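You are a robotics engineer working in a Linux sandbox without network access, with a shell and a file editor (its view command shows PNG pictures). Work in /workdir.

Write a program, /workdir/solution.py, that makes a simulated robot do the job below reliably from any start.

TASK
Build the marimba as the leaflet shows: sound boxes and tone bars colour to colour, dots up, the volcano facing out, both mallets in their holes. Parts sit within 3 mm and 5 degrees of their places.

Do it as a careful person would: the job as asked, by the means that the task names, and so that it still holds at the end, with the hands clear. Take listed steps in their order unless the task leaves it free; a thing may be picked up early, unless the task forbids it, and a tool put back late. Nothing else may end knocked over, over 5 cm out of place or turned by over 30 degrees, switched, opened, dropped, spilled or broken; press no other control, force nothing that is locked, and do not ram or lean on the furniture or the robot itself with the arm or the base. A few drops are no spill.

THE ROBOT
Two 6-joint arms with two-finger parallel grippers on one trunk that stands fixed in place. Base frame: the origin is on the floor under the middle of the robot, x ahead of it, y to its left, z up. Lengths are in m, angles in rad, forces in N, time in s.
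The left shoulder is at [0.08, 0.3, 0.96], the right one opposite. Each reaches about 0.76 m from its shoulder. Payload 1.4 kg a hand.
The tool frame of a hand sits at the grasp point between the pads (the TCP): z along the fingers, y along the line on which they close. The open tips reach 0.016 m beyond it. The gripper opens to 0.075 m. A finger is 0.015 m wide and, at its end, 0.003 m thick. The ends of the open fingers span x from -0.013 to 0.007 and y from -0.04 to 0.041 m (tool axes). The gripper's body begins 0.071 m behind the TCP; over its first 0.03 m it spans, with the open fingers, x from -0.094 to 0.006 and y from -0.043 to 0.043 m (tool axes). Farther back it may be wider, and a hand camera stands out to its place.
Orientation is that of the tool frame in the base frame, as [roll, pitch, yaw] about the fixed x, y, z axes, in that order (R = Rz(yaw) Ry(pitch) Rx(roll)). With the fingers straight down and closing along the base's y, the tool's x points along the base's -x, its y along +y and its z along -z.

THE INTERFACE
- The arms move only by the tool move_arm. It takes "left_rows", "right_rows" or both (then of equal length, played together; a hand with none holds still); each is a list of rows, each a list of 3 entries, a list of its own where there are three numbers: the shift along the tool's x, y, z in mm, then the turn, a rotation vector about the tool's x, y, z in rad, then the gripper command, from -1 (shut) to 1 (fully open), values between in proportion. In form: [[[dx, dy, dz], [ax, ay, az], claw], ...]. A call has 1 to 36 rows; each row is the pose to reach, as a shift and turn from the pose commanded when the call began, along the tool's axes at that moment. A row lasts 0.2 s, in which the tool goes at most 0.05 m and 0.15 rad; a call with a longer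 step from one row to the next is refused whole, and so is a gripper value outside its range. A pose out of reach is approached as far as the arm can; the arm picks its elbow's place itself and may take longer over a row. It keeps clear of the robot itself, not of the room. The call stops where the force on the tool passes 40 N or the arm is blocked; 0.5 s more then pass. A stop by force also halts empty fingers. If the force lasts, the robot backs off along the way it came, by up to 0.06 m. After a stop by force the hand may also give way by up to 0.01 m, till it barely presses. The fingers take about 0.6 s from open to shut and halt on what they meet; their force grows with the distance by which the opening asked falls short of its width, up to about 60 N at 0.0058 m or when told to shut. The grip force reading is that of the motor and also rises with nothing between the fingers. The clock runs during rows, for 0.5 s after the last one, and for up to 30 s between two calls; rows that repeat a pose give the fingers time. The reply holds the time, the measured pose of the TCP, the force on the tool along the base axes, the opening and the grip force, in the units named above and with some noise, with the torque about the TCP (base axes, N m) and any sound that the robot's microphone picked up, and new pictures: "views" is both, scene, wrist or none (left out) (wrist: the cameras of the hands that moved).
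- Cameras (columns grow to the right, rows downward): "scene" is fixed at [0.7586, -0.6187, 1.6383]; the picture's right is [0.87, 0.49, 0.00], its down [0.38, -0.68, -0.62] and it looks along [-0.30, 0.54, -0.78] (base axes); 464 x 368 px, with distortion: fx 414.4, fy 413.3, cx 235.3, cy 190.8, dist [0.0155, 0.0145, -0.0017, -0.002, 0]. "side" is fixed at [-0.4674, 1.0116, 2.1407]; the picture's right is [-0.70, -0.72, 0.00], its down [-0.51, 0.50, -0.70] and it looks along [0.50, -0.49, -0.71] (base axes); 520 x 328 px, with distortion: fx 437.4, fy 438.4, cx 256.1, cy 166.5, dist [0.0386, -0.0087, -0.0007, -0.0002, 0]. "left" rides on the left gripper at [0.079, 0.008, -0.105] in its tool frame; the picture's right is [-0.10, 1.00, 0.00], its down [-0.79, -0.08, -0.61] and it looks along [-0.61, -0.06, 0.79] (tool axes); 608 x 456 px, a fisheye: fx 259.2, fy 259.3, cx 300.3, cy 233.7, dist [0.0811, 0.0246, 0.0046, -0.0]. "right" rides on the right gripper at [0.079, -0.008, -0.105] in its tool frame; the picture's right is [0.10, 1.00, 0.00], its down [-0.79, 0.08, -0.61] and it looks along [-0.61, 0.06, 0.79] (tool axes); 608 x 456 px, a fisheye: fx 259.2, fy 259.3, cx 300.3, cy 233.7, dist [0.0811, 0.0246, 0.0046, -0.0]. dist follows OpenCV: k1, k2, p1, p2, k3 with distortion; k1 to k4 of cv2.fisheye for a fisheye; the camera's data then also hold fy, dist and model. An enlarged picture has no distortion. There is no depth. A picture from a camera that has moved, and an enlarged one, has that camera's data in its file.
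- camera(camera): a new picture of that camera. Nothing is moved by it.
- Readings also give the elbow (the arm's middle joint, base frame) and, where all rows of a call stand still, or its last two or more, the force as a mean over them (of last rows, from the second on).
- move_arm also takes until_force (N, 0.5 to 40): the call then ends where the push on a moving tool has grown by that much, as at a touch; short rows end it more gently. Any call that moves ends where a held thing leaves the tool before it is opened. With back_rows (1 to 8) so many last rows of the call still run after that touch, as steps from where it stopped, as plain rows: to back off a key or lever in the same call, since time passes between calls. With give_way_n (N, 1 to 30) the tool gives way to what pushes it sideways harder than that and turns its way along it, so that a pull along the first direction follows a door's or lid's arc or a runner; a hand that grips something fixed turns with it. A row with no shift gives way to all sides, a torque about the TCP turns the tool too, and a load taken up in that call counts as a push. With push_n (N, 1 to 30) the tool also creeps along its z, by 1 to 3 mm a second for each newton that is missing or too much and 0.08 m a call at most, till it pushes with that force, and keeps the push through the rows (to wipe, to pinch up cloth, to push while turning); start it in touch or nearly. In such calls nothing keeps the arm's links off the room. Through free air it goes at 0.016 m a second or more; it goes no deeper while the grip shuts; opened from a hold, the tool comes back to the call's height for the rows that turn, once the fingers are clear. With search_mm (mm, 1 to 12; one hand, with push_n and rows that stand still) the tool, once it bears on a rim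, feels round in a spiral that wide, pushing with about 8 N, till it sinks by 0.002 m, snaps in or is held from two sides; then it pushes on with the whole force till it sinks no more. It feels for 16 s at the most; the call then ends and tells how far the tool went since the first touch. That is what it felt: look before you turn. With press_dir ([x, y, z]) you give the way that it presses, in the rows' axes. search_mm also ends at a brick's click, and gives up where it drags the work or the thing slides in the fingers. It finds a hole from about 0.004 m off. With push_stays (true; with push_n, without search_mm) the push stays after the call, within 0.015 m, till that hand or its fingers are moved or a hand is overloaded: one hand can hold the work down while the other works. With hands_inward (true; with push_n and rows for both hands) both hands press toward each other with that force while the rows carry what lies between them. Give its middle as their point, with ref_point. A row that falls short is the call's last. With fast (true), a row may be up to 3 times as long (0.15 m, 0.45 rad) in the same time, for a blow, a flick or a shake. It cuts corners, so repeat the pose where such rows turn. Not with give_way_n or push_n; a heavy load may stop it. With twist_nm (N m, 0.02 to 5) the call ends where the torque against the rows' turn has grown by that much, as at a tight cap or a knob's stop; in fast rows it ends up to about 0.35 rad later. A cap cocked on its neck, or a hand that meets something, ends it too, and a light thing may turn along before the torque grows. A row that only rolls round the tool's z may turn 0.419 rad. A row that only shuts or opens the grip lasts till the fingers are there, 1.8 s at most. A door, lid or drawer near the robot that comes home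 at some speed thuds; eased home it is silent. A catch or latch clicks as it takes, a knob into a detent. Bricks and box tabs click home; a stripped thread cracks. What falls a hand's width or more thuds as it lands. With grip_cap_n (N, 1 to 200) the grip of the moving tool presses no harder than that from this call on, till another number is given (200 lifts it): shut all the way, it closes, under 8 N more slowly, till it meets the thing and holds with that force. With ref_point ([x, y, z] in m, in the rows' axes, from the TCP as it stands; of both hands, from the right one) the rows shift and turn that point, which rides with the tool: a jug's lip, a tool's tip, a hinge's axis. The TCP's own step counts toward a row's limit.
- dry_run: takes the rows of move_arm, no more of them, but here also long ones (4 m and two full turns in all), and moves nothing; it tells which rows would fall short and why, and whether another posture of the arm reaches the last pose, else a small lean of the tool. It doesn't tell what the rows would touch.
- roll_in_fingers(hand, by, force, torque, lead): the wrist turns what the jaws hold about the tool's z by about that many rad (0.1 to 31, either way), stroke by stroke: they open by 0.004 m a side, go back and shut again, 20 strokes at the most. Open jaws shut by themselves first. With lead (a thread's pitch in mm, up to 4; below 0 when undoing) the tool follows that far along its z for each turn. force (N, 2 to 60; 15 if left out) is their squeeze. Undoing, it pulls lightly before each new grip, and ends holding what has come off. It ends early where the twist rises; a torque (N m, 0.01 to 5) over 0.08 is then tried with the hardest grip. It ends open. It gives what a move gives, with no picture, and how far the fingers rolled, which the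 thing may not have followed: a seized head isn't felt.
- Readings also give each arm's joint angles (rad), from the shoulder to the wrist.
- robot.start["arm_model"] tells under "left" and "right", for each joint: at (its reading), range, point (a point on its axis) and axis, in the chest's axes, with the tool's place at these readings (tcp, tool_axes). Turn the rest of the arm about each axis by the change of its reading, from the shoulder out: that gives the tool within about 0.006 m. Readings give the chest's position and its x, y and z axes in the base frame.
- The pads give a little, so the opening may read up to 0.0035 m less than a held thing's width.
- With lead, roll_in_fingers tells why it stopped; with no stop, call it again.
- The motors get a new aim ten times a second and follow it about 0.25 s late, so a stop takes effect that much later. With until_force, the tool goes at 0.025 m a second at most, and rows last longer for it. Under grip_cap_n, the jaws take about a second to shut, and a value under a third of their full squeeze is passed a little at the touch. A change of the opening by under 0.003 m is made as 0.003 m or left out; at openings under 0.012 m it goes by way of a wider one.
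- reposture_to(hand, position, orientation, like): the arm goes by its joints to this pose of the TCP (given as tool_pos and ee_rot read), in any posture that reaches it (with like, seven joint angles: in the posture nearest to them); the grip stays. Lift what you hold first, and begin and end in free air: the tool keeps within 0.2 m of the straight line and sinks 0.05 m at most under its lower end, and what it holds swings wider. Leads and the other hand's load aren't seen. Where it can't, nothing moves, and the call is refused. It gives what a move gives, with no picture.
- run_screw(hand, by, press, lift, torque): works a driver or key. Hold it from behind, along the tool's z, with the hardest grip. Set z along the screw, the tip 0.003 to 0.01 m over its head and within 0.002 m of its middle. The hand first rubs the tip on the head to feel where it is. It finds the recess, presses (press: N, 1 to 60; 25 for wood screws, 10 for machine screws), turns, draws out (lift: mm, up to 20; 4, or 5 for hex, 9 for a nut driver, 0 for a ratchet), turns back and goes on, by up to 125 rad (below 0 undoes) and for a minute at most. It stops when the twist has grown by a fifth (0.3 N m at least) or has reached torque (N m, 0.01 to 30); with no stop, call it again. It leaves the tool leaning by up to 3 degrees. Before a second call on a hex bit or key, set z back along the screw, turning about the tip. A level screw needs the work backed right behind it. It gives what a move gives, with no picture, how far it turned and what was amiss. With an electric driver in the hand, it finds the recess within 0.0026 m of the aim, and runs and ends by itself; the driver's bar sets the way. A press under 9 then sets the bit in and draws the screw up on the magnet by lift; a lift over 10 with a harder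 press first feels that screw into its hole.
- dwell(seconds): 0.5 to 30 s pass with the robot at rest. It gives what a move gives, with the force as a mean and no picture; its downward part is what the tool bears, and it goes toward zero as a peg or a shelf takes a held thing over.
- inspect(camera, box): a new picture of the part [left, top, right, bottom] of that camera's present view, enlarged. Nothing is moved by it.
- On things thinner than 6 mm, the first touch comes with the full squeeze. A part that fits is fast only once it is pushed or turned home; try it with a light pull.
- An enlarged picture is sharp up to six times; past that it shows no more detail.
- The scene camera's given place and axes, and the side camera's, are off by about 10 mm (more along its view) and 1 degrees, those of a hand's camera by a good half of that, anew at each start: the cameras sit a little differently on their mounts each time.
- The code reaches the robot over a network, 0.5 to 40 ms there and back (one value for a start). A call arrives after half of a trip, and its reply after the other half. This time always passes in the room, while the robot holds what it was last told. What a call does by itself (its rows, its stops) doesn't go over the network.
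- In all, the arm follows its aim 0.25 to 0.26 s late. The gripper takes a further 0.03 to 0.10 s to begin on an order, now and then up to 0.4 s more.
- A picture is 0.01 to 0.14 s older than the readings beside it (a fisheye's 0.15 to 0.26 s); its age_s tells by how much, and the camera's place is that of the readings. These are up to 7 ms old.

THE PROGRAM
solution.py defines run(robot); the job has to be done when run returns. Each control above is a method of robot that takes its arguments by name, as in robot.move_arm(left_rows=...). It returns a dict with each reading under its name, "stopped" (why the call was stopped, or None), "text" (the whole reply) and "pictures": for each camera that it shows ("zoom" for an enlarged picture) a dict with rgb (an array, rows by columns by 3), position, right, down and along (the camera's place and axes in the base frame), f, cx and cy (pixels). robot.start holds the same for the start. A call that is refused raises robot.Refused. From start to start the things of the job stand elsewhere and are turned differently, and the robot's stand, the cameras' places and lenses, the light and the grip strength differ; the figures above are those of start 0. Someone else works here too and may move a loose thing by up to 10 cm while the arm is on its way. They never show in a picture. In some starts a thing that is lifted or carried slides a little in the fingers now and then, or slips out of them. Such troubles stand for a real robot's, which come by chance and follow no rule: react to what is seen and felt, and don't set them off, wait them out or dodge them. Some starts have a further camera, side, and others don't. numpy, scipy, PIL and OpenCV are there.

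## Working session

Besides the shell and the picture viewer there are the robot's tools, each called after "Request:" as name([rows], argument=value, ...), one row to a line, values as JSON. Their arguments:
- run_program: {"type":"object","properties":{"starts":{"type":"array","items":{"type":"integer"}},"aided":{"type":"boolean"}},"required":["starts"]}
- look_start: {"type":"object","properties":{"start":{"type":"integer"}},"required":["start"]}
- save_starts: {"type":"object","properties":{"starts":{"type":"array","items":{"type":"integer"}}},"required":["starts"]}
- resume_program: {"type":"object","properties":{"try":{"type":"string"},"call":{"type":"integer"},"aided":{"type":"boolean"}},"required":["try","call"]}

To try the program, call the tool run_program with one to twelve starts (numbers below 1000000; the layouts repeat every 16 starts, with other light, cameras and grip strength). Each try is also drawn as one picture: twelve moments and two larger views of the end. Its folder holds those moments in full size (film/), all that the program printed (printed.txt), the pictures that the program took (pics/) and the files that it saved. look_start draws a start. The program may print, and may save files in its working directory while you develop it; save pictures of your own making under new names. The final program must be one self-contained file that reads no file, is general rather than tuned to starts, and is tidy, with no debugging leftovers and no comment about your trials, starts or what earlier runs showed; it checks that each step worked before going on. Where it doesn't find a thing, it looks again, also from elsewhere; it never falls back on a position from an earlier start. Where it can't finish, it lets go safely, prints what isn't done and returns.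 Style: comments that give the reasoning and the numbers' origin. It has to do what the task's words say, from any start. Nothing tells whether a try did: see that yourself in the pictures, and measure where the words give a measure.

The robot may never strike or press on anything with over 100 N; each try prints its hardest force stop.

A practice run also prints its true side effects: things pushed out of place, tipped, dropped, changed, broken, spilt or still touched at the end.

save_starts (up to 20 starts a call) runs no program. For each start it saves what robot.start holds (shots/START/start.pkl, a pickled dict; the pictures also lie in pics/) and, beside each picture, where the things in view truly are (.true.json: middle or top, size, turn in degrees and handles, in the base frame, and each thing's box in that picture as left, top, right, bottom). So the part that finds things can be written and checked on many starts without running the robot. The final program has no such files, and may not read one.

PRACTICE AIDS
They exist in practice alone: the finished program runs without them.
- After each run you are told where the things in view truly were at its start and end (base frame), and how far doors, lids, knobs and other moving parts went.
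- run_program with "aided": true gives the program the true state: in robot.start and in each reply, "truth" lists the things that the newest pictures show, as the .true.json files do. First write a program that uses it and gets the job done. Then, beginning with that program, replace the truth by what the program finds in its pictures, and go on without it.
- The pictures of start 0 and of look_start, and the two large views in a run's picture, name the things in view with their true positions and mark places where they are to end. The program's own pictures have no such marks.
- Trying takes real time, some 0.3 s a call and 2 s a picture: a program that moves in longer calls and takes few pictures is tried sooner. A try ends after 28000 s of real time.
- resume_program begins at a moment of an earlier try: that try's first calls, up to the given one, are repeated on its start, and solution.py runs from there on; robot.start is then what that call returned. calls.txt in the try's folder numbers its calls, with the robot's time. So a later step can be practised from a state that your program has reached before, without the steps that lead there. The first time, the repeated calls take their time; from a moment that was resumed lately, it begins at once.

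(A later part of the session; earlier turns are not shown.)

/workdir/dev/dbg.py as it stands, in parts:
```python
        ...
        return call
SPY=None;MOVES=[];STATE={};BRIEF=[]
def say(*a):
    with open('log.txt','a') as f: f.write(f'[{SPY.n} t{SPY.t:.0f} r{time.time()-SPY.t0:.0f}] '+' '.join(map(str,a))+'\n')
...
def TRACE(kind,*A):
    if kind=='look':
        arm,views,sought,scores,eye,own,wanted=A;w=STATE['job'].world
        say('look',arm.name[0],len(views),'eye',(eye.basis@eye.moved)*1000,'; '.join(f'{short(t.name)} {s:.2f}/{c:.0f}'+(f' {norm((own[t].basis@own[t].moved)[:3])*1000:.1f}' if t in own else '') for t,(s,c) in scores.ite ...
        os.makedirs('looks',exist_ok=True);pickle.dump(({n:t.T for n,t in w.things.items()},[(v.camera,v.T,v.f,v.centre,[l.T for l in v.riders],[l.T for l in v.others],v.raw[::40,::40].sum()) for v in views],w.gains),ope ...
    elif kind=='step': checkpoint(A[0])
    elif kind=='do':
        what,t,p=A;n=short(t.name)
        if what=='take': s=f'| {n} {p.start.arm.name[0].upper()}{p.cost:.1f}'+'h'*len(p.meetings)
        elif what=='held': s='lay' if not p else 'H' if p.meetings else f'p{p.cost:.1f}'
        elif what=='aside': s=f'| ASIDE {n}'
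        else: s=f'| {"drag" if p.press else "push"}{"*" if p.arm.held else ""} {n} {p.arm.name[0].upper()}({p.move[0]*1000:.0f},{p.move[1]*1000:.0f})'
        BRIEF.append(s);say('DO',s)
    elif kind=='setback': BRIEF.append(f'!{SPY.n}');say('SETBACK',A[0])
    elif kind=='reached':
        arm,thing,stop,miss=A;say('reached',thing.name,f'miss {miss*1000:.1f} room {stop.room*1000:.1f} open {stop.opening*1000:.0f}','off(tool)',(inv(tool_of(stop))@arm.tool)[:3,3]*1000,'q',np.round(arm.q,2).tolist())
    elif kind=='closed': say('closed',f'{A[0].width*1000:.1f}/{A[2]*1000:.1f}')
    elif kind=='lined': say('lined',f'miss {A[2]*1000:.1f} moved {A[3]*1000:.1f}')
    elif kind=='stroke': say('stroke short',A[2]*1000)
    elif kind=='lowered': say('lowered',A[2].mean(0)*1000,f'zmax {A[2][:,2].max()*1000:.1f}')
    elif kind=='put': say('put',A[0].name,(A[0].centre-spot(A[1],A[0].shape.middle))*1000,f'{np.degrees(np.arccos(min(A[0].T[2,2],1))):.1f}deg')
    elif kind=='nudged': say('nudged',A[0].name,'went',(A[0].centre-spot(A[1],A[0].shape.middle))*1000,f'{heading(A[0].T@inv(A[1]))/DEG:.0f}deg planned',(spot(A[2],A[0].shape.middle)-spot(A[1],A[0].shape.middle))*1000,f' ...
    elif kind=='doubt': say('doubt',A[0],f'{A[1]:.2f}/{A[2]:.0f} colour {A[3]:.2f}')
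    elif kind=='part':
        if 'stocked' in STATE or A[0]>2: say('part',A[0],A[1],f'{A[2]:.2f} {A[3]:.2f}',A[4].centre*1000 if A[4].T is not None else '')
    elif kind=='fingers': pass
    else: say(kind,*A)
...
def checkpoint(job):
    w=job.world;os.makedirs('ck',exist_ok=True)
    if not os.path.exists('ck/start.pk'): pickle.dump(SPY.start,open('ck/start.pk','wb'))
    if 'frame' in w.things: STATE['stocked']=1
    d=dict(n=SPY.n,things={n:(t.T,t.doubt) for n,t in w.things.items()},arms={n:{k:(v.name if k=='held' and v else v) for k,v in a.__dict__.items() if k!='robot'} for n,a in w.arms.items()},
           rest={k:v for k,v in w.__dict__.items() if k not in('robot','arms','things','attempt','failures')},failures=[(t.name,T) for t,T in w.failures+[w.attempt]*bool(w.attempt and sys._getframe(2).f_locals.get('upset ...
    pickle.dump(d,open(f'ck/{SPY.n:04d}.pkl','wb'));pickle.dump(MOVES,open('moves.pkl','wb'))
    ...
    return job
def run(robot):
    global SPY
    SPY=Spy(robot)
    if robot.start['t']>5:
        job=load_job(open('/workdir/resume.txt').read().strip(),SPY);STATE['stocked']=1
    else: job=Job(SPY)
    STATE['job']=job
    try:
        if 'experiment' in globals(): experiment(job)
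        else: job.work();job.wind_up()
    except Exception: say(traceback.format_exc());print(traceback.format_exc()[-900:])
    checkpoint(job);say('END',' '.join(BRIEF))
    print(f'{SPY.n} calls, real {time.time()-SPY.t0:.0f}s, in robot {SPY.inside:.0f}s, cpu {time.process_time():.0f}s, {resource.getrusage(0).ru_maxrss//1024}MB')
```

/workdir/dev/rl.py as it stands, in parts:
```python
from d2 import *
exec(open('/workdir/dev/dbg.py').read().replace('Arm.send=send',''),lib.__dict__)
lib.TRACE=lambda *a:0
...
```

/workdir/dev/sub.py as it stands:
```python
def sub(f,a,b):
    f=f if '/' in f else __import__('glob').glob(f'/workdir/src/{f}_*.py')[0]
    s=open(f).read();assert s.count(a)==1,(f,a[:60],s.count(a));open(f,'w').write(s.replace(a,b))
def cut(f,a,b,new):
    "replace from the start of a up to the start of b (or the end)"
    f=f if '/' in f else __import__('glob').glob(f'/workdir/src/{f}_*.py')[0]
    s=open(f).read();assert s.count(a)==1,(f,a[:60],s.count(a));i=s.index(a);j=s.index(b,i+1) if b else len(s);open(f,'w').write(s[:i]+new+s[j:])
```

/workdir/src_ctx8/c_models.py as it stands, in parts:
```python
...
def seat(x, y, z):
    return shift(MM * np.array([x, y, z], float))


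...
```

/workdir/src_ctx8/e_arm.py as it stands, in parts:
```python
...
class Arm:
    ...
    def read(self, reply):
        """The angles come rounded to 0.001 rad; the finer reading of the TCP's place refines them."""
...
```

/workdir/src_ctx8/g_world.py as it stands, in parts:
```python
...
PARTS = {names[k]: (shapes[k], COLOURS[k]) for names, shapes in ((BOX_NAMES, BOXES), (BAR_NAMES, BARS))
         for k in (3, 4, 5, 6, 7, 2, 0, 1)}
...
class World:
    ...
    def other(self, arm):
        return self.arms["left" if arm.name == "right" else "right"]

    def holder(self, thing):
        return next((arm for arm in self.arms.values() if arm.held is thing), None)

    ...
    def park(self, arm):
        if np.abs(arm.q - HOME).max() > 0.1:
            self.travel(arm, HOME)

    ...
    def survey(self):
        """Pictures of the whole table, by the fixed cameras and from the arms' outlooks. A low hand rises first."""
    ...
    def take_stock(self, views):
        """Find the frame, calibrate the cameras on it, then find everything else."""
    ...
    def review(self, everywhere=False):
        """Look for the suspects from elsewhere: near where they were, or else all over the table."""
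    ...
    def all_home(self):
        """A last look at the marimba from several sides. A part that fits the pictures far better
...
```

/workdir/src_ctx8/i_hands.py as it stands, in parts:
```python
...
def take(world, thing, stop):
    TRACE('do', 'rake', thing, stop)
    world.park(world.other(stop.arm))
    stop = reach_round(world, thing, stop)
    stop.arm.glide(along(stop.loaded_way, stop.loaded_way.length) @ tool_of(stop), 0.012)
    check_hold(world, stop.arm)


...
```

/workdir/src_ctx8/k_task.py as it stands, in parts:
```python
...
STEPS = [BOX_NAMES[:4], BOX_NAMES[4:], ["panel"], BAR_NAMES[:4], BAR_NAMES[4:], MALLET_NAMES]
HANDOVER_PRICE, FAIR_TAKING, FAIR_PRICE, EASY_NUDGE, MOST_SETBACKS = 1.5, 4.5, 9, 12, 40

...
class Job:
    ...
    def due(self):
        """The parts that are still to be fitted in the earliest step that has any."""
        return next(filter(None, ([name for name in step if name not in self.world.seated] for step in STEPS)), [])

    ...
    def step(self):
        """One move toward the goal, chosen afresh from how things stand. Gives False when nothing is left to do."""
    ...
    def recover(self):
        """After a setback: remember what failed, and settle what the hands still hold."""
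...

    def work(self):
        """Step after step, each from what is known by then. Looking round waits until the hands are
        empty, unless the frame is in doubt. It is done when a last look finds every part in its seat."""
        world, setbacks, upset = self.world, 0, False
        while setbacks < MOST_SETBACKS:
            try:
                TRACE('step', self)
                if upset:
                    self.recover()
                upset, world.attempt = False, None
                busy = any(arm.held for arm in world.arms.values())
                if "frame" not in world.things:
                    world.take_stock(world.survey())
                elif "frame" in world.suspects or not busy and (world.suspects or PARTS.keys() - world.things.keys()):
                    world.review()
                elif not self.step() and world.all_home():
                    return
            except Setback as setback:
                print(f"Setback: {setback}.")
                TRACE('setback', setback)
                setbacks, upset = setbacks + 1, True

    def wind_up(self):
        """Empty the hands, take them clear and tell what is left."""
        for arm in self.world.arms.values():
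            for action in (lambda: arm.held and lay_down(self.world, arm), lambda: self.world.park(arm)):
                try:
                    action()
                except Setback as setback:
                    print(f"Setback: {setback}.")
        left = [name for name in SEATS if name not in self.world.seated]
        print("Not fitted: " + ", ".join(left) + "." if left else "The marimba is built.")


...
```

```bash
cd /workdir; export OMP_NUM_THREADS=1; PYTHONPATH=dev python - <<'EOF'
from sub import *
sub('i',"""    TRACE('do', 'rake', thing, stop)
    world.park(world.other(stop.arm))""","""    TRACE('do', 'rake', thing, stop)
    world.park(world.other(stop.arm))""")
sub('k',"EASY_NUDGE, MOST_SETBACKS = 1.5, 4.5, 9, 12, 40","EASY_NUDGE = 1.5, 4.5, 9, 12\n# A build takes about 60 steps. Far beyond that, or after the same setback many times, it is given up.\nMOST_STEPS, MOST_REPEATS = 220, 8")
cut('k',"    def work(self):","    def wind_up",'''    def work(self):
        """Step after step, each from what is known by then. Looking round waits while a part is on its way
        to its seat, unless the frame is in doubt. It is done when a last look finds every part in its seat."""
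        world, setbacks, upset = self.world, collections.Counter(), False
        for _ in range(MOST_STEPS):
            try:
                TRACE('step', self)
                if upset:
                    self.recover()
                upset, world.attempt = False, None
                busy = any(arm.held and arm.held.name in self.due() for arm in world.arms.values())
                doubts = [name for name in world.suspects if not world.holder(world.things.get(name, self))]
                if "frame" not in world.things:
                    world.take_stock(world.survey())
                elif "frame" in doubts or not busy and (doubts or PARTS.keys() - world.things.keys()):
                    world.review()
                elif not self.step() and world.all_home():
                    return
            except Setback as setback:
                print(f"Setback: {setback}.")
                TRACE('setback', setback)
                setbacks[str(setback)] += 1
                upset = True
                if setbacks[str(setback)] == MOST_REPEATS:
                    return

''')
s=open('dev/dbg.py').read()
s=s.replace("    elif kind=='step': checkpoint(A[0])","""    elif kind=='step':
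        checkpoint(A[0])
        if time.time()-SPY.t0>CAP[0]*60 or sum(b[0]=='!' for b in BRIEF)>=CAP[1]: raise Capped()
    elif kind=='options': say('options',str(A[0]).replace('np.float64',''))""")
s=s.replace("SPY=None;","class Capped(Exception): pass\nCAP=[66,12];SPY=None;")
s=s.replace("        elif what=='aside': s=f'| ASIDE {n}'","""        elif what=='aside': s=f'| ASIDE {n}'
        elif what=='back': s='| BACK'
        elif what=='rake':
            if BRIEF and BRIEF[-1].startswith(('| '+n,'| ASIDE')): return
            s=f'| RAKE {n} {p.arm.name[0].upper()}{p.cost:.1f}'""")
s=s.replace("    except Exception: say(traceback","    except Capped: print('CAPPED, seated',len(job.world.seated))\n    except Exception: say(traceback")
s=s.replace("def run(robot):\n    global SPY","_print=print\ndef print(*a):\n    if not str(a[0]).startswith('Setback'): _print(*a)\ndef run(robot):\n    global SPY")
open('dev/dbg.py','w').write(s)
EOF
sed -n 14,292p src/g_world.py
```

```text
SEATS = {name: seat(slot_x(k), 0, DECK + 20 - box_length(k) / 2) for k, name in enumerate(BOX_NAMES)}
SEATS["panel"] = seat(0, -81.3, SILL + 33.5)
SEATS.update({name: seat(slot_x(k), 0, RAIL + 7.7) for k, name in enumerate(BAR_NAMES)})
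SEATS.update({name: seat(222, y, MALLET_FOOT) for name, y in zip(MALLET_NAMES, (32, -32))})
RACK_HOLES = [seat(x, 0, 8) for x in (-222, 222)]

# Joint angles, the same for either arm: out of the way at the side, and a round of outlooks that
# keep the hand above everything and between them show the arm's half of the table from all sides.
HOME = np.array([-0.9, -0.1, 1.6, 1.4, 1.57, 0])
OUTLOOKS = np.array([[-0.05, 0.04, 1.73, 1.22, 1.99, -0.78], [-0.21, 0.33, 1.3, 1.11, 1.53, -1.38],
                     [0.06, 0.38, 1.2, 1.22, 1.34, -1.66], [0.42, 0.62, 1.1, 0.91, 1.89, -1.96],
                     [0.72, 0.49, 1.23, 1.44, 2.0, -1.96], [0.88, 0.2, 1.57, 1.3, 1.79, -1.96],
                     [0.08, -0.22, 1.97, 0.93, 1.31, -0.48], [0.32, -0.16, 1.86, 1.04, 1.19, 1.1],
                     [-0.54, -0.18, 2.07, 1.44, 0.95, 0.67]])
PAST_FINGERS = [110, 45, 490, 300]      # the part of a hand camera's picture that the hand leaves free
WORK_AREA = np.array([[0.13, -0.66], [0.87, 0.66]])
GOOD_MATCH = 0.5                        # right poses reach 0.6 to 0.9, wrong ones stay under 0.4


def table_gains(views):
    """Gains for a camera's red, green and blue that make the bare table mid grey."""
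    colours = []
    for view in views:
        pixels = grid(*(np.arange(4, side - 4, 8) for side in view.size))
        rays = view.rays(pixels)
        x, y, _ = (view.eye + rays * ((TABLE_TOP - view.eye[2]) / np.minimum(rays[:, 2:], -1e-3))).T
        bare = (x > 0.3) & (x < 0.85) & (np.abs(y) < 0.6) & (trace(view.eye, rays, view.riders + view.others)[1] < 0)
        colours.append(view.raw[tuple(pixels[bare].astype(int).T[::-1])])
    colours = np.vstack(colours).astype(float)
    colours = colours[(colours.min(1) > 0.62 * colours.max(1)) & (colours[:, 1] > 60)]
    shadow, paper = np.percentile(colours[:, 1], (30, 75))
    return PAINTS["table"] / np.median(colours[(colours[:, 1] >= shadow) & (colours[:, 1] <= paper)], 0)


def places_within(low, high):
    """Points at which a coloured patch of a part may be: on the table, in the rack or on the frame."""
    low, high = np.maximum(low, WORK_AREA[0]), np.minimum(high, WORK_AREA[1])
    heights = TABLE_TOP + MM * np.array([12, 27, 45, 65, 85, 105, 125, 145, 165, 185])
    return grid(np.arange(low[0], high[0], 0.009), np.arange(low[1], high[1], 0.009), heights)


class World:
    """The frame's first found pose defines the base frame; the arms' error models take up the rest."""

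    def __init__(self, robot):
        self.robot = robot
        self.arms = {name: Arm(robot, name) for name in ("left", "right")}
        self.things = {"trunk": Thing("trunk", TRUNK, np.eye(4)), "table": Thing("table", TABLE, shift((0.14, 0, TABLE_TOP)))}
        self.gains, self.mounts = {}, {}        # each camera's white balance, and the fixed ones' true poses
        self.seated, self.suspects = set(), set()
        self.attempt, self.failures = None, []  # a thing, and the tool's pose in its axes: now, and where that went wrong

    def __getitem__(self, name):
        return self.things[name]

    @property
    def scene(self):
        return list(self.things.values())

    def other(self, arm):
        return self.arms["left" if arm.name == "right" else "right"]

    def holder(self, thing):
        return next((arm for arm in self.arms.values() if arm.held is thing), None)

    def group(self, thing):
        """A thing, and those that go along when it slides: what is fitted to it or stands in it."""
        if thing.name == "frame":
            return [thing] + [self[name] for name in self.seated]
        riders = [other for other in self.scene if other.name in PARTS and not self.holder(other) and thing.name in ("rack", "stand")]
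        return [thing] + [other for other in riders if other.centre[2] > TABLE_TOP + 0.033
                          and (np.abs(spot(inv(thing.T), other.centre)) < thing.shape.high - 0.012)[:2].all()]

    def slide(self, thing, T):
        change = T @ inv(thing.T)
        for member in self.group(thing):
            member.T = change @ member.T

    @contextlib.contextmanager
    def supposing(self, thing, T):
        before = thing.T
        self.slide(thing, T)
        yield
        self.slide(thing, before)

    def is_home(self, name):
        """Whether a part sits in its seat, to within what the task allows."""
        if name not in self.things or self.holder(self[name]):
            return False
        thing, home = self[name], self["frame"].T @ SEATS[name]
        R = home[:3, :3].T @ thing.T[:3, :3]
        along = 1 if name in MALLET_NAMES else R[0, 0] if name == "panel" else abs(R[0, 0])
        return norm(thing.centre - spot(home, thing.shape.middle)) < 3 * MM and min(along, R[2, 2]) > np.cos(5 * DEG)

    def shunning(self, thing, tools):
        """A price for poses of the tool, in a thing's axes, that are like those that failed on it."""
        unlike = [norm(traits(tools) - traits(tool)) for failed, tool in self.failures if failed.name == thing.name]
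        return sum((1.5 * np.exp(-far ** 2 / 4) for far in unlike), np.zeros(len(tools)))

    def space(self, arm, without=(), other=None):
        """What is in an arm's way; `other` is a posture to reckon the other arm in."""
        mate = self.other(arm)
        links = mate.links(mate.q if other is None else other, mate.width)
        for link in links if mate.held and other is None else ():
            link.T = mate.held.T @ inv(mate.tool @ mate.hold) @ link.T     # the hand is where its load was seen
        things = [thing for thing in self.scene if thing is not arm.held and thing not in without]
        return Space(arm, things + links, self["table"].T[0, 3])

    def travel(self, arm, q, opening=None, rest=1):
        opening = arm.opening if opening is None else opening
        arm.follow(Route(self.space(arm), arm.q, q, arm.width if arm.held else opening, arm.load).rows(), opening, rest)

    def back_out(self, arm):
        """Leave a tight place by the best straight way."""
        space = self.space(arm)
        room = min(space.room(arm.q[None], arm.width)[0], space.load_room(arm.q[None], arm.load)[0] if arm.held else 1)
        way = room < 2 * MM and space.way_out(arm.tool, arm.width, arm.load)
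        if way:
            arm.glide(shift(way.direction * way.length) @ arm.tool)

    def park(self, arm):
        if np.abs(arm.q - HOME).max() > 0.1:
            self.travel(arm, HOME)

    # ---- pictures

    def picture(self, camera, box):
        reply = self.robot.inspect(camera=camera, box=[int(side) for side in box])
        postures = {name: (arm.motors, arm.lash, arm.width) for name, arm in self.arms.items()}
        view = View(reply["pictures"]["zoom"], camera, postures, self.gains.get(camera, 1))
        view.T = self.mounts.get(camera, view.T)
        return self.put_arms(view)

    def put_arms(self, view):
        """Tell a view where the robot's links were when it was taken."""
        view.riders, view.others = [], []
        for name, (motors, lash, width) in view.postures.items():
            arm = self.arms[name]
            links = arm.links(motors + arm.give(motors, lash, arm.errors), width)
            if name == view.camera:
                view.T, view.riders = links[2].T @ arm.lens, links[:3]
            else:
                view.others += links
        return view

    def freedom_of(self, view, on_hand=False):
        basis = self.arms[view.camera].expect(view, on_hand)
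        freedom = Freedom([self.put_arms(view)], view.T)
        freedom.basis, freedom.members = basis, [view] if on_hand else freedom.members
        return freedom

    def tiles(self, camera):
        """The work area as a fixed camera sees it, in pictures about half a metre wide."""
        whole = View(self.robot.start["pictures"][camera])
        corners = whole.project(grid((0.17, 0.87), (-0.6, 0.6), (TABLE_TOP, TABLE_TOP + 0.06)))[0]
        low, high = np.maximum(corners.min(0), 0), np.minimum(corners.max(0), whole.size)
        counts = np.maximum(np.round((high - low) * norm(whole.eye - [0.5, 0, TABLE_TOP]) / (0.5 * whole.f)), 1)
        step = (high - low) / counts
        return [self.picture(camera, np.r_[np.maximum(low + k * step - 6, 0), np.minimum(low + (k + 1) * step + 6, whole.size)])
                for k in grid(*map(np.arange, counts))]

    def close_ups(self, point, reach=0.12):
        """Pictures of a place by those fixed cameras that have a clear sight of some of it."""
        views, links = [], [link for arm in self.arms.values() for link in arm.links(arm.q, arm.width)]
        for camera, T in self.mounts.items():
            whole, points = View(self.robot.start["pictures"][camera]), point + grid(*[(-0.04, 0, 0.04)] * 2, [0])
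            whole.T = T
            (pixel, depth), sight = whole.project(point), points - whole.eye
            if whole.holds(pixel, 10) and (trace(whole.eye, unit(sight), links)[0] > norm(sight)).mean() > 0.3:
                half = max(reach * whole.f / depth, whole.size[0] / 12)
                views.append(self.picture(camera, np.r_[np.maximum(pixel - half, 0), np.minimum(pixel + half, whole.size)]))
        return views

    def survey(self):
        """Pictures of the whole table, by the fixed cameras and from the arms' outlooks. A low hand rises first."""
        for arm in self.arms.values():
            if arm.tool[2, 3] < 1:
                rise = shift(np.outer(np.linspace(0, 1.02 - arm.tool[2, 3], 6)[1:], UP)) @ arm.tool
                arm.follow(np.clip(arm.solve(rise)[0], arm.lowest, arm.highest))
        for arm in self.arms.values():
            self.park(arm)
        views = [view for camera in ("scene", "side") if camera in self.robot.start["pictures"] for view in self.tiles(camera)]
        for arm in self.arms.values():
            for q in OUTLOOKS:
                self.travel(arm, q, FULL_OPENING)
                views.append(self.picture(arm.name, PAST_FINGERS))
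            self.park(arm)
        return views

    # ---- the first look round

    def take_stock(self, views):
        """Find the frame, calibrate the cameras on it, then find everything else."""
        cameras = {view.camera: [other for other in views if other.camera == view.camera] for view in views}
        for camera, own in cameras.items():
            self.gains[camera] = table_gains(own)
            for view in own:
                view.balance(self.gains[camera])
        self.find_frame(cameras)
        views = []
        for camera, own in cameras.items():
            views += self.calibrate(self.arms[camera], own) if camera in self.arms else self.register(own)
        for view in views:
            if view.camera not in self.arms:
                self.put_arms(view)
        self["trunk"].T = shift(np.mean([arm.errors[BASE][:3] for arm in self.arms.values()], 0))
        self.find_furniture(views)
        self.find_parts(PARTS, views, places_within(*WORK_AREA))
        for arm in self.arms.values():
            for view in cameras[arm.name][::3]:
                self.find_fingers(arm, view)
        return views

    def find_frame(self, cameras):
        """Colours from all sides place it roughly. Then single pictures, each fitted to the edges by
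        itself since no camera's pose is known well yet, vote on which end is which and where it is."""
        evidence, frame = Evidence(sum(cameras.values(), []), self.scene), Thing("frame", FRAME, None)
        poses = flat_poses(np.arange(0.3, 0.8, 0.025), np.arange(-0.35, 0.36, 0.025), np.arange(0, 360, 9) * DEG)
        guesses = np.array(flat_guesses(evidence, FRAME, poses, 6, 0.015))
        frame.T = guess = guesses[evidence.score(FRAME, guesses, 1000)[0].argmax()]
        self.things["frame"], votes = frame, []
        voters = [view for camera, own in cameras.items() for view in self.by_frame_seen(own)[:3 if camera in self.arms else 1]]
        for frame.T in (guess, guess @ shift(FRAME.middle) @ HALF_TURN @ shift(-FRAME.middle)):
            votes.append([])
            for view in voters:
                eye, freedom = view.T, Freedom([view], shift(frame.centre), 0.014, (0.03, 0.03, 0.045))
                fit_roughly([view], [frame], self.scene, [freedom], 1500, 10)
                fit([view], [frame], self.scene, [freedom])
                agreement, count = match([view], frame, self.scene)
                if agreement > GOOD_MATCH and count > 80:
                    votes[-1].append((agreement - GOOD_MATCH, eye @ inv(view.T) @ frame.T))
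                view.T = eye
                self.put_arms(view)
        votes = max(votes, key=lambda votes: sum(weight for weight, _ in votes))
        if not votes:
            raise Setback("the frame isn't in sight")
        mean = sum(weight * T for weight, T in votes)
        frame.T = flat_poses(*mean[:2, 3:] / mean[3, 3], [heading(mean)])[0]

    def by_frame_seen(self, views):
        return sorted(views, key=lambda view: -(~Edges(view, [self["frame"]], self.scene).plain).sum())

    def register(self, views):
        """Correct a fixed camera's pose (given to about 10 mm and 1 degree) by the frame's edges."""
        frame, freedom = self["frame"], Freedom(views, views[0].T, 0.012, 0.018)
        fit_roughly(views, [frame], self.scene, [freedom], 1500, 10)
        fit(views, [frame], self.scene, [freedom])
        if match(views, frame, self.scene)[0] < GOOD_MATCH + 0.05:
            return []
        self.mounts[views[0].camera] = views[0].T
        return views

    def calibrate(self, arm, views):
        """Learn an arm's errors from its pictures of the frame, those that show the most of it first."""
        frame, left = self["frame"], self.by_frame_seen(views)
        for view in left + left:
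            if view in left:
                freedoms = [self.freedom_of(view)]
                if norm(freedoms[0].basis[3:]).max() > 0.012:
                    fit_roughly([view], [frame], self.scene, freedoms, 1500, 10)
                fit([view], [frame], self.scene, freedoms)
                covariance = fit_finely([view], [frame], self.scene, freedoms, (3, 2))
                agreement, count = match([view], frame, self.scene)
                if agreement > GOOD_MATCH and count > 40:
                    arm.learn(freedoms[0].moved, covariance)
                    left.remove(view)
        if len(left) > len(views) - 3:
            raise Setback(f"the {arm.name} hand's camera can't be matched to the frame")
        for view in left:
            self.freedom_of(view)
        return views

    def find_fingers(self, arm, view):
        """The fingers in a hand camera's picture tell how that camera sits on the hand."""
        freedom = self.freedom_of(view, on_hand=True)
        covariance = fit([view], view.riders[:2], self.scene, [freedom])
        TRACE('fingers', view, freedom.basis @ freedom.moved, [match([view], finger, self.scene) for finger in view.riders[:2]])
        if min(match([view], finger, self.scene)[0] for finger in view.riders[:2]) > GOOD_MATCH:
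            arm.learn(freedom.moved, covariance)
```

Request:
run_program(starts=[19,21,22,23,24,26,20,25])

```text
start 19: the program ran to its end; ended at 1670 s after 1101 calls; force stops 0; side effects: none; picture: runs/018_start19/film.png
truly, at the start (base frame, m): marimba frame middle [0.52, 0.101, 0.82], turned -90.0 degrees; red sound box middle [0.266, 0.24, 0.754], turned -94.0 degrees; red dotted tone bar middle [0.687, 0.306, 0.746], turned -1.0 degrees; orange sound box middle [0.269, 0.139, 0.797], turned 24.0 degrees; orange dotted tone bar middle [0.439, -0.272, 0.746], turned 6.0 degrees; yellow sound box middle [0.266, -0.087, 0.758], turned -10.0 degrees; yellow dotted tone bar middle [0.284, 0.512, 0.746], turned -1.0 degrees; green sound box middle [0.391, 0.311, 0.754], turned 70.0 degrees; green dotted tone bar middle [0.371, -0.23, 0.746], turned -7.0 degrees; teal sound box middle [0.257, 0.065, 0.754], turned 87.0 degrees; teal dotted tone bar middle [0.459, 0.482, 0.746], turned -9.0 degrees; blue sound box middle [0.388, -0.003, 0.754], turned 60.0 degrees; blue dotted tone bar middle [0.579, -0.346, 0.746], turned -48.0 degrees; purple sound box middle [0.391, 0.133, 0.754], turned -96.0 degrees; purple dotted tone bar middle [0.283, -0.225, 0.746], turned -2.0 degrees; pink sound box middle [0.344, 0.393, 0.758], turned 47.0 degrees
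truly, at the end (base frame, m): marimba frame middle [0.52, 0.101, 0.82], turned -90.0 degrees; red sound box middle [0.522, 0.274, 0.818], turned -90.0 degrees; red dotted tone bar middle [0.52, 0.274, 0.89], turned 91.0 degrees; orange sound box middle [0.521, 0.228, 0.821], turned 91.0 degrees; orange dotted tone bar middle [0.521, 0.227, 0.89], turned 90.0 degrees; yellow sound box middle [0.522, 0.182, 0.825], turned -90.0 degrees; yellow dotted tone bar middle [0.521, 0.182, 0.89], turned -90.0 degrees; green sound box middle [0.523, 0.136, 0.828], turned 91.0 degrees; green dotted tone bar middle [0.522, 0.136, 0.89], turned 90.0 degrees; teal sound box middle [0.522, 0.09, 0.832], turned 90.0 degrees; teal dotted tone bar middle [0.523, 0.09, 0.89], turned -89.0 degrees; blue sound box middle [0.522, 0.044, 0.835], turned 90.0 degrees; blue dotted tone bar middle [0.522, 0.043, 0.89], turned -90.0 degrees; purple sound box middle [0.523, -0.002, 0.839], turned -89.0 degrees; purple dotted tone bar middle [0.522, -0.003, 0.89], turned -90.0 degrees; pink sound box middle [0.523, -0.048, 0.842], turned -89.0 degrees
CAPPED, seated 17
1101 calls, real 4019s, in robot 3019s, cpu 436s, 368MB

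start 21: the program ran to its end; ended at 1138 s after 597 calls; force stops 0; side effects: none; picture: runs/018_start21/film.png
truly, at the start (base frame, m): marimba frame middle [0.487, 0.074, 0.82], turned -91.0 degrees; red sound box middle [0.275, -0.015, 0.808], turned -90.0 degrees; red dotted tone bar middle [0.455, 0.443, 0.746], turned 4.0 degrees; orange sound box middle [0.359, 0.101, 0.773], turned -154.0 degrees; orange dotted tone bar middle [0.432, -0.324, 0.746], turned 7.0 degrees; yellow sound box middle [0.193, -0.02, 0.768], turned 83.0 degrees; yellow dotted tone bar middle [0.26, 0.446, 0.746], turned -4.0 degrees; green sound box middle [0.275, 0.235, 0.797], turned -90.0 degrees; green dotted tone bar middle [0.338, -0.395, 0.746], turned -26.0 degrees; teal sound box middle [0.205, 0.058, 0.754], turned -96.0 degrees; teal dotted tone bar middle [0.391, 0.453, 0.746], turned -3.0 degrees; blue sound box middle [0.333, -0.224, 0.754], turned 50.0 degrees; blue dotted tone bar middle [0.535, -0.318, 0.746], turned -164.0 degrees; purple sound box middle [0.342, 0.154, 0.754], turned 83.0 degrees; purple dotted tone bar middle [0.235, -0.272, 0.746], turned -10.0 degrees; pink sound box middle [0.215, 0.234, 0.754], turned -124.0 degrees
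truly, at the end (base frame, m): marimba frame middle [0.487, 0.074, 0.82], turned -91.0 degrees; red sound box middle [0.492, 0.246, 0.818], turned 89.0 degrees; red dotted tone bar middle [0.455, 0.443, 0.746], turned 4.0 degrees; orange sound box middle [0.491, 0.2, 0.821], turned 88.0 degrees; orange dotted tone bar middle [0.432, -0.324, 0.746], turned 7.0 degrees; yellow sound box middle [0.49, 0.153, 0.825], turned -92.0 degrees; yellow dotted tone bar middle [0.26, 0.446, 0.746], turned -4.0 degrees; green sound box middle [0.49, 0.107, 0.828], turned 89.0 degrees; green dotted tone bar middle [0.338, -0.395, 0.746], turned -26.0 degrees; teal sound box middle [0.49, 0.062, 0.832], turned -91.0 degrees; teal dotted tone bar middle [0.391, 0.453, 0.746], turned -3.0 degrees; blue sound box middle [0.488, 0.015, 0.835], turned -91.0 degrees; blue dotted tone bar middle [0.535, -0.318, 0.746], turned -164.0 degrees; purple sound box middle [0.488, -0.03, 0.839], turned -92.0 degrees; purple dotted tone bar middle [0.235, -0.272, 0.746], turned -10.0 degrees; pink sound box middle [0.487, -0.075, 0.842], turned 89.0 degrees
CAPPED, seated 8
597 calls, real 4187s, in robot 1903s, cpu 984s, 374MB

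start 22: the program ran to its end; ended at 1012 s after 523 calls; force stops 0; side effects: none; picture: runs/018_start22/film.png
truly, at the start (base frame, m): marimba frame middle [0.518, -0.041, 0.82], turned -90.0 degrees; red sound box middle [0.325, -0.115, 0.808], turned -90.0 degrees; red dotted tone bar middle [0.525, 0.357, 0.746], turned 21.0 degrees; orange sound box middle [0.325, 0.035, 0.804], turned -90.0 degrees; orange dotted tone bar middle [0.425, -0.403, 0.746], turned 3.0 degrees; yellow sound box middle [0.399, -0.189, 0.754], turned -96.0 degrees; yellow dotted tone bar middle [0.31, 0.381, 0.746], turned 0.0 degrees; green sound box middle [0.325, 0.135, 0.797], turned -90.0 degrees; green dotted tone bar middle [0.362, -0.418, 0.746], turned -3.0 degrees; teal sound box middle [0.679, -0.107, 0.754], turned 149.0 degrees; teal dotted tone bar middle [0.433, 0.364, 0.746], turned 6.0 degrees; blue sound box middle [0.391, 0.026, 0.754], turned -85.0 degrees; blue dotted tone bar middle [0.572, -0.508, 0.746], turned -161.0 degrees; purple sound box middle [0.254, 0.137, 0.754], turned -101.0 degrees; purple dotted tone bar middle [0.289, -0.379, 0.746], turned -9.0 degrees; pink sound box middle [0.325, -0.065, 0.783], turned -90.0 degrees
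truly, at the end (base frame, m): marimba frame middle [0.425, 0.008, 0.82], turned -88.0 degrees; red sound box middle [0.421, 0.18, 0.818], turned -88.0 degrees; red dotted tone bar middle [0.525, 0.357, 0.746], turned 21.0 degrees; orange sound box middle [0.423, 0.133, 0.821], turned -88.0 degrees; orange dotted tone bar middle [0.425, -0.403, 0.746], turned 3.0 degrees; yellow sound box middle [0.424, 0.087, 0.825], turned -88.0 degrees; yellow dotted tone bar middle [0.31, 0.381, 0.746], turned 0.0 degrees; green sound box middle [0.426, 0.041, 0.828], turned -88.0 degrees; green dotted tone bar middle [0.362, -0.418, 0.746], turned -3.0 degrees; teal sound box middle [0.679, -0.107, 0.754], turned 149.0 degrees; teal dotted tone bar middle [0.433, 0.364, 0.746], turned 6.0 degrees; blue sound box middle [0.431, -0.05, 0.835], turned -88.0 degrees; blue dotted tone bar middle [0.572, -0.508, 0.746], turned -161.0 degrees; purple sound box middle [0.433, -0.096, 0.839], turned 92.0 degrees; purple dotted tone bar middle [0.289, -0.379, 0.746], turned -9.0 degrees; pink sound box middle [0.435, -0.143, 0.842], turned -88.0 degrees
CAPPED, seated 7
523 calls, real 4092s, in robot 1591s, cpu 1266s, 365MB

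start 23: the program ran to its end; ended at 1534 s after 943 calls; force stops 0; side effects: none; picture: runs/018_start23/film.png
truly, at the start (base frame, m): marimba frame middle [0.418, 0.009, 0.82], turned -90.0 degrees; red sound box middle [0.339, -0.261, 0.754], turned -48.0 degrees; red dotted tone bar middle [0.408, 0.37, 0.746], turned -1.0 degrees; orange sound box middle [0.216, 0.071, 0.804], turned -90.0 degrees; orange dotted tone bar middle [0.391, -0.477, 0.746], turned 29.0 degrees; yellow sound box middle [0.304, -0.096, 0.768], turned -76.0 degrees; yellow dotted tone bar middle [0.255, 0.413, 0.746], turned 1.0 degrees; green sound box middle [0.29, 0.241, 0.754], turned -90.0 degrees; green dotted tone bar middle [0.286, -0.344, 0.746], turned 14.0 degrees; teal sound box middle [0.287, -0.014, 0.754], turned -59.0 degrees; teal dotted tone bar middle [0.672, 0.114, 0.746], turned -4.0 degrees; blue sound box middle [0.216, -0.129, 0.79], turned -90.0 degrees; blue dotted tone bar middle [0.478, -0.3, 0.746], turned -125.0 degrees; purple sound box middle [0.334, 0.325, 0.754], turned -38.0 degrees; purple dotted tone bar middle [0.199, -0.358, 0.746], turned 14.0 degrees; pink sound box middle [0.216, -0.029, 0.783], turned -90.0 degrees
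truly, at the end (base frame, m): marimba frame middle [0.418, 0.009, 0.82], turned -90.0 degrees; red sound box middle [0.42, 0.181, 0.818], turned 90.0 degrees; red dotted tone bar middle [0.42, 0.181, 0.89], turned 90.0 degrees; orange sound box middle [0.42, 0.134, 0.821], turned -90.0 degrees; orange dotted tone bar middle [0.42, 0.134, 0.89], turned 90.0 degrees; yellow sound box middle [0.42, 0.088, 0.825], turned 90.0 degrees; yellow dotted tone bar middle [0.419, 0.09, 0.89], turned -90.0 degrees; green sound box middle [0.42, 0.043, 0.828], turned -90.0 degrees; green dotted tone bar middle [0.42, 0.042, 0.89], turned 90.0 degrees; teal sound box middle [0.42, -0.003, 0.832], turned 90.0 degrees; teal dotted tone bar middle [0.419, -0.002, 0.89], turned 90.0 degrees; blue sound box middle [0.421, -0.048, 0.835], turned -90.0 degrees; blue dotted tone bar middle [0.42, -0.049, 0.89], turned -90.0 degrees; purple sound box middle [0.42, -0.096, 0.839], turned 90.0 degrees; purple dotted tone bar middle [0.419, -0.094, 0.89], turned 90.0 degrees; pink sound box middle [0.42, -0.141, 0.842], turned -90.0 degrees
CAPPED, seated 18
943 calls, real 4371s, in robot 2670s, cpu 677s, 721MB

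start 24: the program ran to its end; ended at 1523 s after 954 calls; force stops 0; side effects: none; picture: runs/018_start24/film.png
truly, at the start (base frame, m): marimba frame middle [0.468, 0.059, 0.82], turned -90.0 degrees; red sound box middle [0.222, -0.228, 0.754], turned -29.0 degrees; red dotted tone bar middle [0.438, 0.443, 0.746], turned 8.0 degrees; orange sound box middle [0.339, 0.289, 0.754], turned -90.0 degrees; orange dotted tone bar middle [0.376, -0.333, 0.746], turned 5.0 degrees; yellow sound box middle [0.275, -0.115, 0.801], turned -90.0 degrees; yellow dotted tone bar middle [0.207, 0.319, 0.746], turned 1.0 degrees; green sound box middle [0.346, 0.175, 0.754], turned -96.0 degrees; green dotted tone bar middle [0.321, -0.31, 0.746], turned 0.0 degrees; teal sound box middle [0.275, 0.085, 0.794], turned -90.0 degrees; teal dotted tone bar middle [0.309, 0.497, 0.746], turned 67.0 degrees; blue sound box middle [0.337, -0.177, 0.754], turned -109.0 degrees; blue dotted tone bar middle [0.528, -0.352, 0.746], turned -46.0 degrees; purple sound box middle [0.638, 0.15, 0.754], turned -81.0 degrees; purple dotted tone bar middle [0.259, -0.368, 0.746], turned -172.0 degrees; pink sound box middle [0.275, 0.035, 0.783], turned -90.0 degrees
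truly, at the end (base frame, m): marimba frame middle [0.491, 0.059, 0.82], turned -96.0 degrees; red sound box middle [0.511, 0.23, 0.818], turned 84.0 degrees; red dotted tone bar middle [0.51, 0.229, 0.89], turned 84.0 degrees; orange sound box middle [0.506, 0.184, 0.821], turned -96.0 degrees; orange dotted tone bar middle [0.505, 0.184, 0.89], turned 84.0 degrees; yellow sound box middle [0.501, 0.139, 0.825], turned -96.0 degrees; yellow dotted tone bar middle [0.501, 0.138, 0.89], turned -96.0 degrees; green sound box middle [0.496, 0.093, 0.828], turned 84.0 degrees; green dotted tone bar middle [0.496, 0.092, 0.89], turned -96.0 degrees; teal sound box middle [0.492, 0.047, 0.832], turned -96.0 degrees; teal dotted tone bar middle [0.491, 0.048, 0.89], turned 84.0 degrees; blue sound box middle [0.487, 0.001, 0.835], turned 84.0 degrees; blue dotted tone bar middle [0.488, 0.002, 0.89], turned -96.0 degrees; purple sound box middle [0.483, -0.044, 0.839], turned 84.0 degrees; purple dotted tone bar middle [0.482, -0.044, 0.89], turned -96.0 degrees; pink sound box middle [0.478, -0.09, 0.842], turned -96.0 degrees
CAPPED, seated 16
954 calls, real 4098s, in robot 2632s, cpu 591s, 611MB

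start 26: the program ran to its end; ended at 1461 s after 896 calls; force stops 0; side effects: none; picture: runs/018_start26/film.png
truly, at the start (base frame, m): marimba frame middle [0.536, 0.009, 0.82], turned -90.0 degrees; red sound box middle [0.379, 0.189, 0.773], turned 173.0 degrees; red dotted tone bar middle [0.537, 0.414, 0.746], turned 1.0 degrees; orange sound box middle [0.325, 0.085, 0.804], turned -90.0 degrees; orange dotted tone bar middle [0.461, -0.338, 0.746], turned 159.0 degrees; yellow sound box middle [0.397, -0.029, 0.754], turned 77.0 degrees; yellow dotted tone bar middle [0.292, 0.409, 0.746], turned 1.0 degrees; green sound box middle [0.391, 0.291, 0.754], turned -61.0 degrees; green dotted tone bar middle [0.373, -0.336, 0.746], turned 4.0 degrees; teal sound box middle [0.248, 0.049, 0.754], turned 87.0 degrees; teal dotted tone bar middle [0.485, 0.362, 0.746], turned 176.0 degrees; blue sound box middle [0.254, -0.137, 0.754], turned -107.0 degrees; blue dotted tone bar middle [0.597, -0.323, 0.746], turned 171.0 degrees; purple sound box middle [0.266, 0.218, 0.754], turned -91.0 degrees; purple dotted tone bar middle [0.301, -0.411, 0.746], turned 162.0 degrees; pink sound box middle [0.389, -0.101, 0.767], turned 17.0 degrees
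truly, at the end (base frame, m): marimba frame middle [0.536, 0.009, 0.82], turned -90.0 degrees; red sound box middle [0.539, 0.181, 0.818], turned 90.0 degrees; red dotted tone bar middle [0.539, 0.182, 0.89], turned -90.0 degrees; orange sound box middle [0.538, 0.134, 0.821], turned -90.0 degrees; orange dotted tone bar middle [0.538, 0.135, 0.89], turned -90.0 degrees; yellow sound box middle [0.539, 0.089, 0.825], turned -90.0 degrees; yellow dotted tone bar middle [0.539, 0.089, 0.89], turned -92.0 degrees; green sound box middle [0.539, 0.044, 0.828], turned 90.0 degrees; green dotted tone bar middle [0.538, 0.044, 0.89], turned 90.0 degrees; teal sound box middle [0.539, -0.003, 0.832], turned -90.0 degrees; teal dotted tone bar middle [0.538, -0.003, 0.89], turned 90.0 degrees; blue sound box middle [0.538, -0.049, 0.835], turned 88.0 degrees; blue dotted tone bar middle [0.538, -0.048, 0.89], turned 90.0 degrees; purple sound box middle [0.538, -0.095, 0.839], turned -90.0 degrees; purple dotted tone bar middle [0.539, -0.094, 0.89], turned 90.0 degrees; pink sound box middle [0.539, -0.14, 0.842], turned -90.0 degrees
CAPPED, seated 16
896 calls, real 4295s, in robot 2618s, cpu 638s, 593MB

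start 20: the program ran to its end; ended at 746 s after 493 calls; force stops 0; side effects: none; picture: runs/018_start20/film.png
truly, at the start (base frame, m): marimba frame middle [0.568, 0.059, 0.82], turned -90.0 degrees; red sound box middle [0.613, -0.23, 0.754], turned -154.0 degrees; red dotted tone bar middle [0.559, 0.437, 0.746], turned -5.0 degrees; orange sound box middle [0.308, 0.299, 0.754], turned -122.0 degrees; orange dotted tone bar middle [0.489, -0.36, 0.746], turned 8.0 degrees; yellow sound box middle [0.311, -0.106, 0.754], turned 104.0 degrees; yellow dotted tone bar middle [0.354, 0.458, 0.746], turned 1.0 degrees; green sound box middle [0.795, 0.25, 0.754], turned -139.0 degrees; green dotted tone bar middle [0.416, -0.329, 0.746], turned -5.0 degrees; teal sound box middle [0.31, 0.135, 0.754], turned -105.0 degrees; teal dotted tone bar middle [0.489, 0.424, 0.746], turned -3.0 degrees; blue sound box middle [0.3, 0.013, 0.754], turned 76.0 degrees; blue dotted tone bar middle [0.624, -0.325, 0.746], turned -80.0 degrees; purple sound box middle [0.439, 0.037, 0.754], turned -87.0 degrees; purple dotted tone bar middle [0.353, -0.354, 0.746], turned -173.0 degrees; pink sound box middle [0.375, 0.035, 0.783], turned -90.0 degrees
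truly, at the end (base frame, m): marimba frame middle [0.568, 0.059, 0.82], turned -90.0 degrees; red sound box middle [0.57, 0.23, 0.818], turned 90.0 degrees; red dotted tone bar middle [0.559, 0.437, 0.746], turned -5.0 degrees; orange sound box middle [0.57, 0.185, 0.821], turned 90.0 degrees; orange dotted tone bar middle [0.489, -0.36, 0.746], turned 8.0 degrees; yellow sound box middle [0.569, 0.139, 0.825], turned 90.0 degrees; yellow dotted tone bar middle [0.354, 0.458, 0.746], turned 1.0 degrees; green sound box middle [0.744, 0.311, 0.754], turned -168.0 degrees; green dotted tone bar middle [0.416, -0.329, 0.746], turned -5.0 degrees; teal sound box middle [0.31, 0.135, 0.754], turned -105.0 degrees; teal dotted tone bar middle [0.489, 0.424, 0.746], turned -3.0 degrees; blue sound box middle [0.3, 0.013, 0.754], turned 76.0 degrees; blue dotted tone bar middle [0.624, -0.325, 0.746], turned -80.0 degrees; purple sound box middle [0.439, 0.037, 0.754], turned -87.0 degrees; purple dotted tone bar middle [0.353, -0.354, 0.746], turned -173.0 degrees; pink sound box middle [0.375, 0.035, 0.783], turned -90.0 degrees
t32), 1, 0).reshape(3, -1)
solution.py:1128: RuntimeWarning: invalid value encountered in matmul
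  x, y, z = view.T[:3, :3].T.astype(np.float32) @ sight
solution.py:1131: RuntimeWarning: overflow encountered in multiply
  facing = np.ones_like(z) if normals is None else -(normals * sight).sum(0)
solution.py:298: RuntimeWarning: overflow encountered in cast
  moving, fixed = np.asarray(moving, np.float32), np.asarray(fixed, np.float32)
solution.py:290: RuntimeWarning: overflow encountered in subtract
  normals = np.cross(faces[:, :, 1, 1] - faces[:, :, 0, 0], faces[:, :, 1, 0] - faces[:, :, 0, 1])
solution.py:290: RuntimeWarning: invalid value encountered in subtract
  normals = np.cross(faces[:, :, 1, 1] - faces[:, :, 0, 0], faces[:, :, 1, 0] - faces[:, :, 0, 1])
  cp0 -= tmp
  multiply(a0, b2, out=tmp)
  cp1 -= tmp
  cp2 -= tmp
solution.py:291: RuntimeWarning: overflow encountered in subtract
  return unit(normals), unit((faces[:, 1::2] - faces[:, ::2]).sum((2, 3)))
solution.py:291: RuntimeWarning: invalid value encountered in subtract
  return unit(normals), unit((faces[:, 1::2] - faces[:, ::2]).sum((2, 3)))
  return umr_sum(a, axis, dtype, out, keepdims, initial, where)
solution.py:89: RuntimeWarning: invalid value encountered in divide
  return v / np.maximum(norm(v), 1e-12)[..., None]
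solution.py:313: RuntimeWarning: invalid value encountered in matmul
  first, second = first @ axes, second @ axes
solution.py:315: RuntimeWarning: invalid value encountered in minimum
  np.minimum.at(least, placing, gaps - pads[own])
CAPPED, seated 3
493 calls, real 1797s, in robot 1242s, cpu 267s, 354MB

start 25: the program ran to its end; ended at 1639 s after 940 calls; force stops 0; side effects: none; picture: runs/018_start25/film.png
truly, at the start (base frame, m): marimba frame middle [0.518, -0.041, 0.82], turned -90.0 degrees; red sound box middle [0.403, -0.202, 0.754], turned 82.0 degrees; red dotted tone bar middle [0.487, 0.316, 0.746], turned 0.0 degrees; orange sound box middle [0.245, -0.026, 0.754], turned -86.0 degrees; orange dotted tone bar middle [0.427, -0.386, 0.746], turned -4.0 degrees; yellow sound box middle [0.539, -0.494, 0.754], turned -95.0 degrees; yellow dotted tone bar middle [0.289, 0.332, 0.746], turned -5.0 degrees; green sound box middle [0.263, -0.182, 0.754], turned 88.0 degrees; green dotted tone bar middle [0.358, -0.381, 0.746], turned 3.0 degrees; teal sound box middle [0.412, 0.011, 0.754], turned 135.0 degrees; teal dotted tone bar middle [0.435, 0.35, 0.746], turned -3.0 degrees; blue sound box middle [0.642, -0.128, 0.754], turned -61.0 degrees; blue dotted tone bar middle [0.572, -0.345, 0.746], turned -51.0 degrees; purple sound box middle [0.266, 0.193, 0.754], turned 100.0 degrees; purple dotted tone bar middle [0.299, -0.376, 0.746], turned -3.0 degrees; pink sound box middle [0.386, 0.163, 0.754], turned 82.0 degrees
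truly, at the end (base frame, m): marimba frame middle [0.5, -0.031, 0.82], turned -106.0 degrees; red sound box middle [0.55, 0.133, 0.818], turned 74.0 degrees; red dotted tone bar middle [0.55, 0.133, 0.89], turned 74.0 degrees; orange sound box middle [0.536, 0.089, 0.821], turned -106.0 degrees; orange dotted tone bar middle [0.536, 0.09, 0.89], turned 74.0 degrees; yellow sound box middle [0.524, 0.046, 0.825], turned 74.0 degrees; yellow dotted tone bar middle [0.524, 0.045, 0.89], turned 74.0 degrees; green sound box middle [0.512, 0.001, 0.828], turned 74.0 degrees; green dotted tone bar middle [0.512, 0.0, 0.89], turned -106.0 degrees; teal sound box middle [0.499, -0.043, 0.832], turned -106.0 degrees; teal dotted tone bar middle [0.498, -0.042, 0.89], turned -106.0 degrees; blue sound box middle [0.486, -0.087, 0.835], turned 74.0 degrees; blue dotted tone bar middle [0.487, -0.087, 0.89], turned -106.0 degrees; purple sound box middle [0.474, -0.131, 0.839], turned 74.0 degrees; purple dotted tone bar middle [0.475, -0.131, 0.89], turned -106.0 degrees; pink sound box middle [0.462, -0.175, 0.842], turned -106.0 degrees
CAPPED, seated 17
940 calls, real 4413s, in robot 2796s, cpu 776s, 703MB
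```

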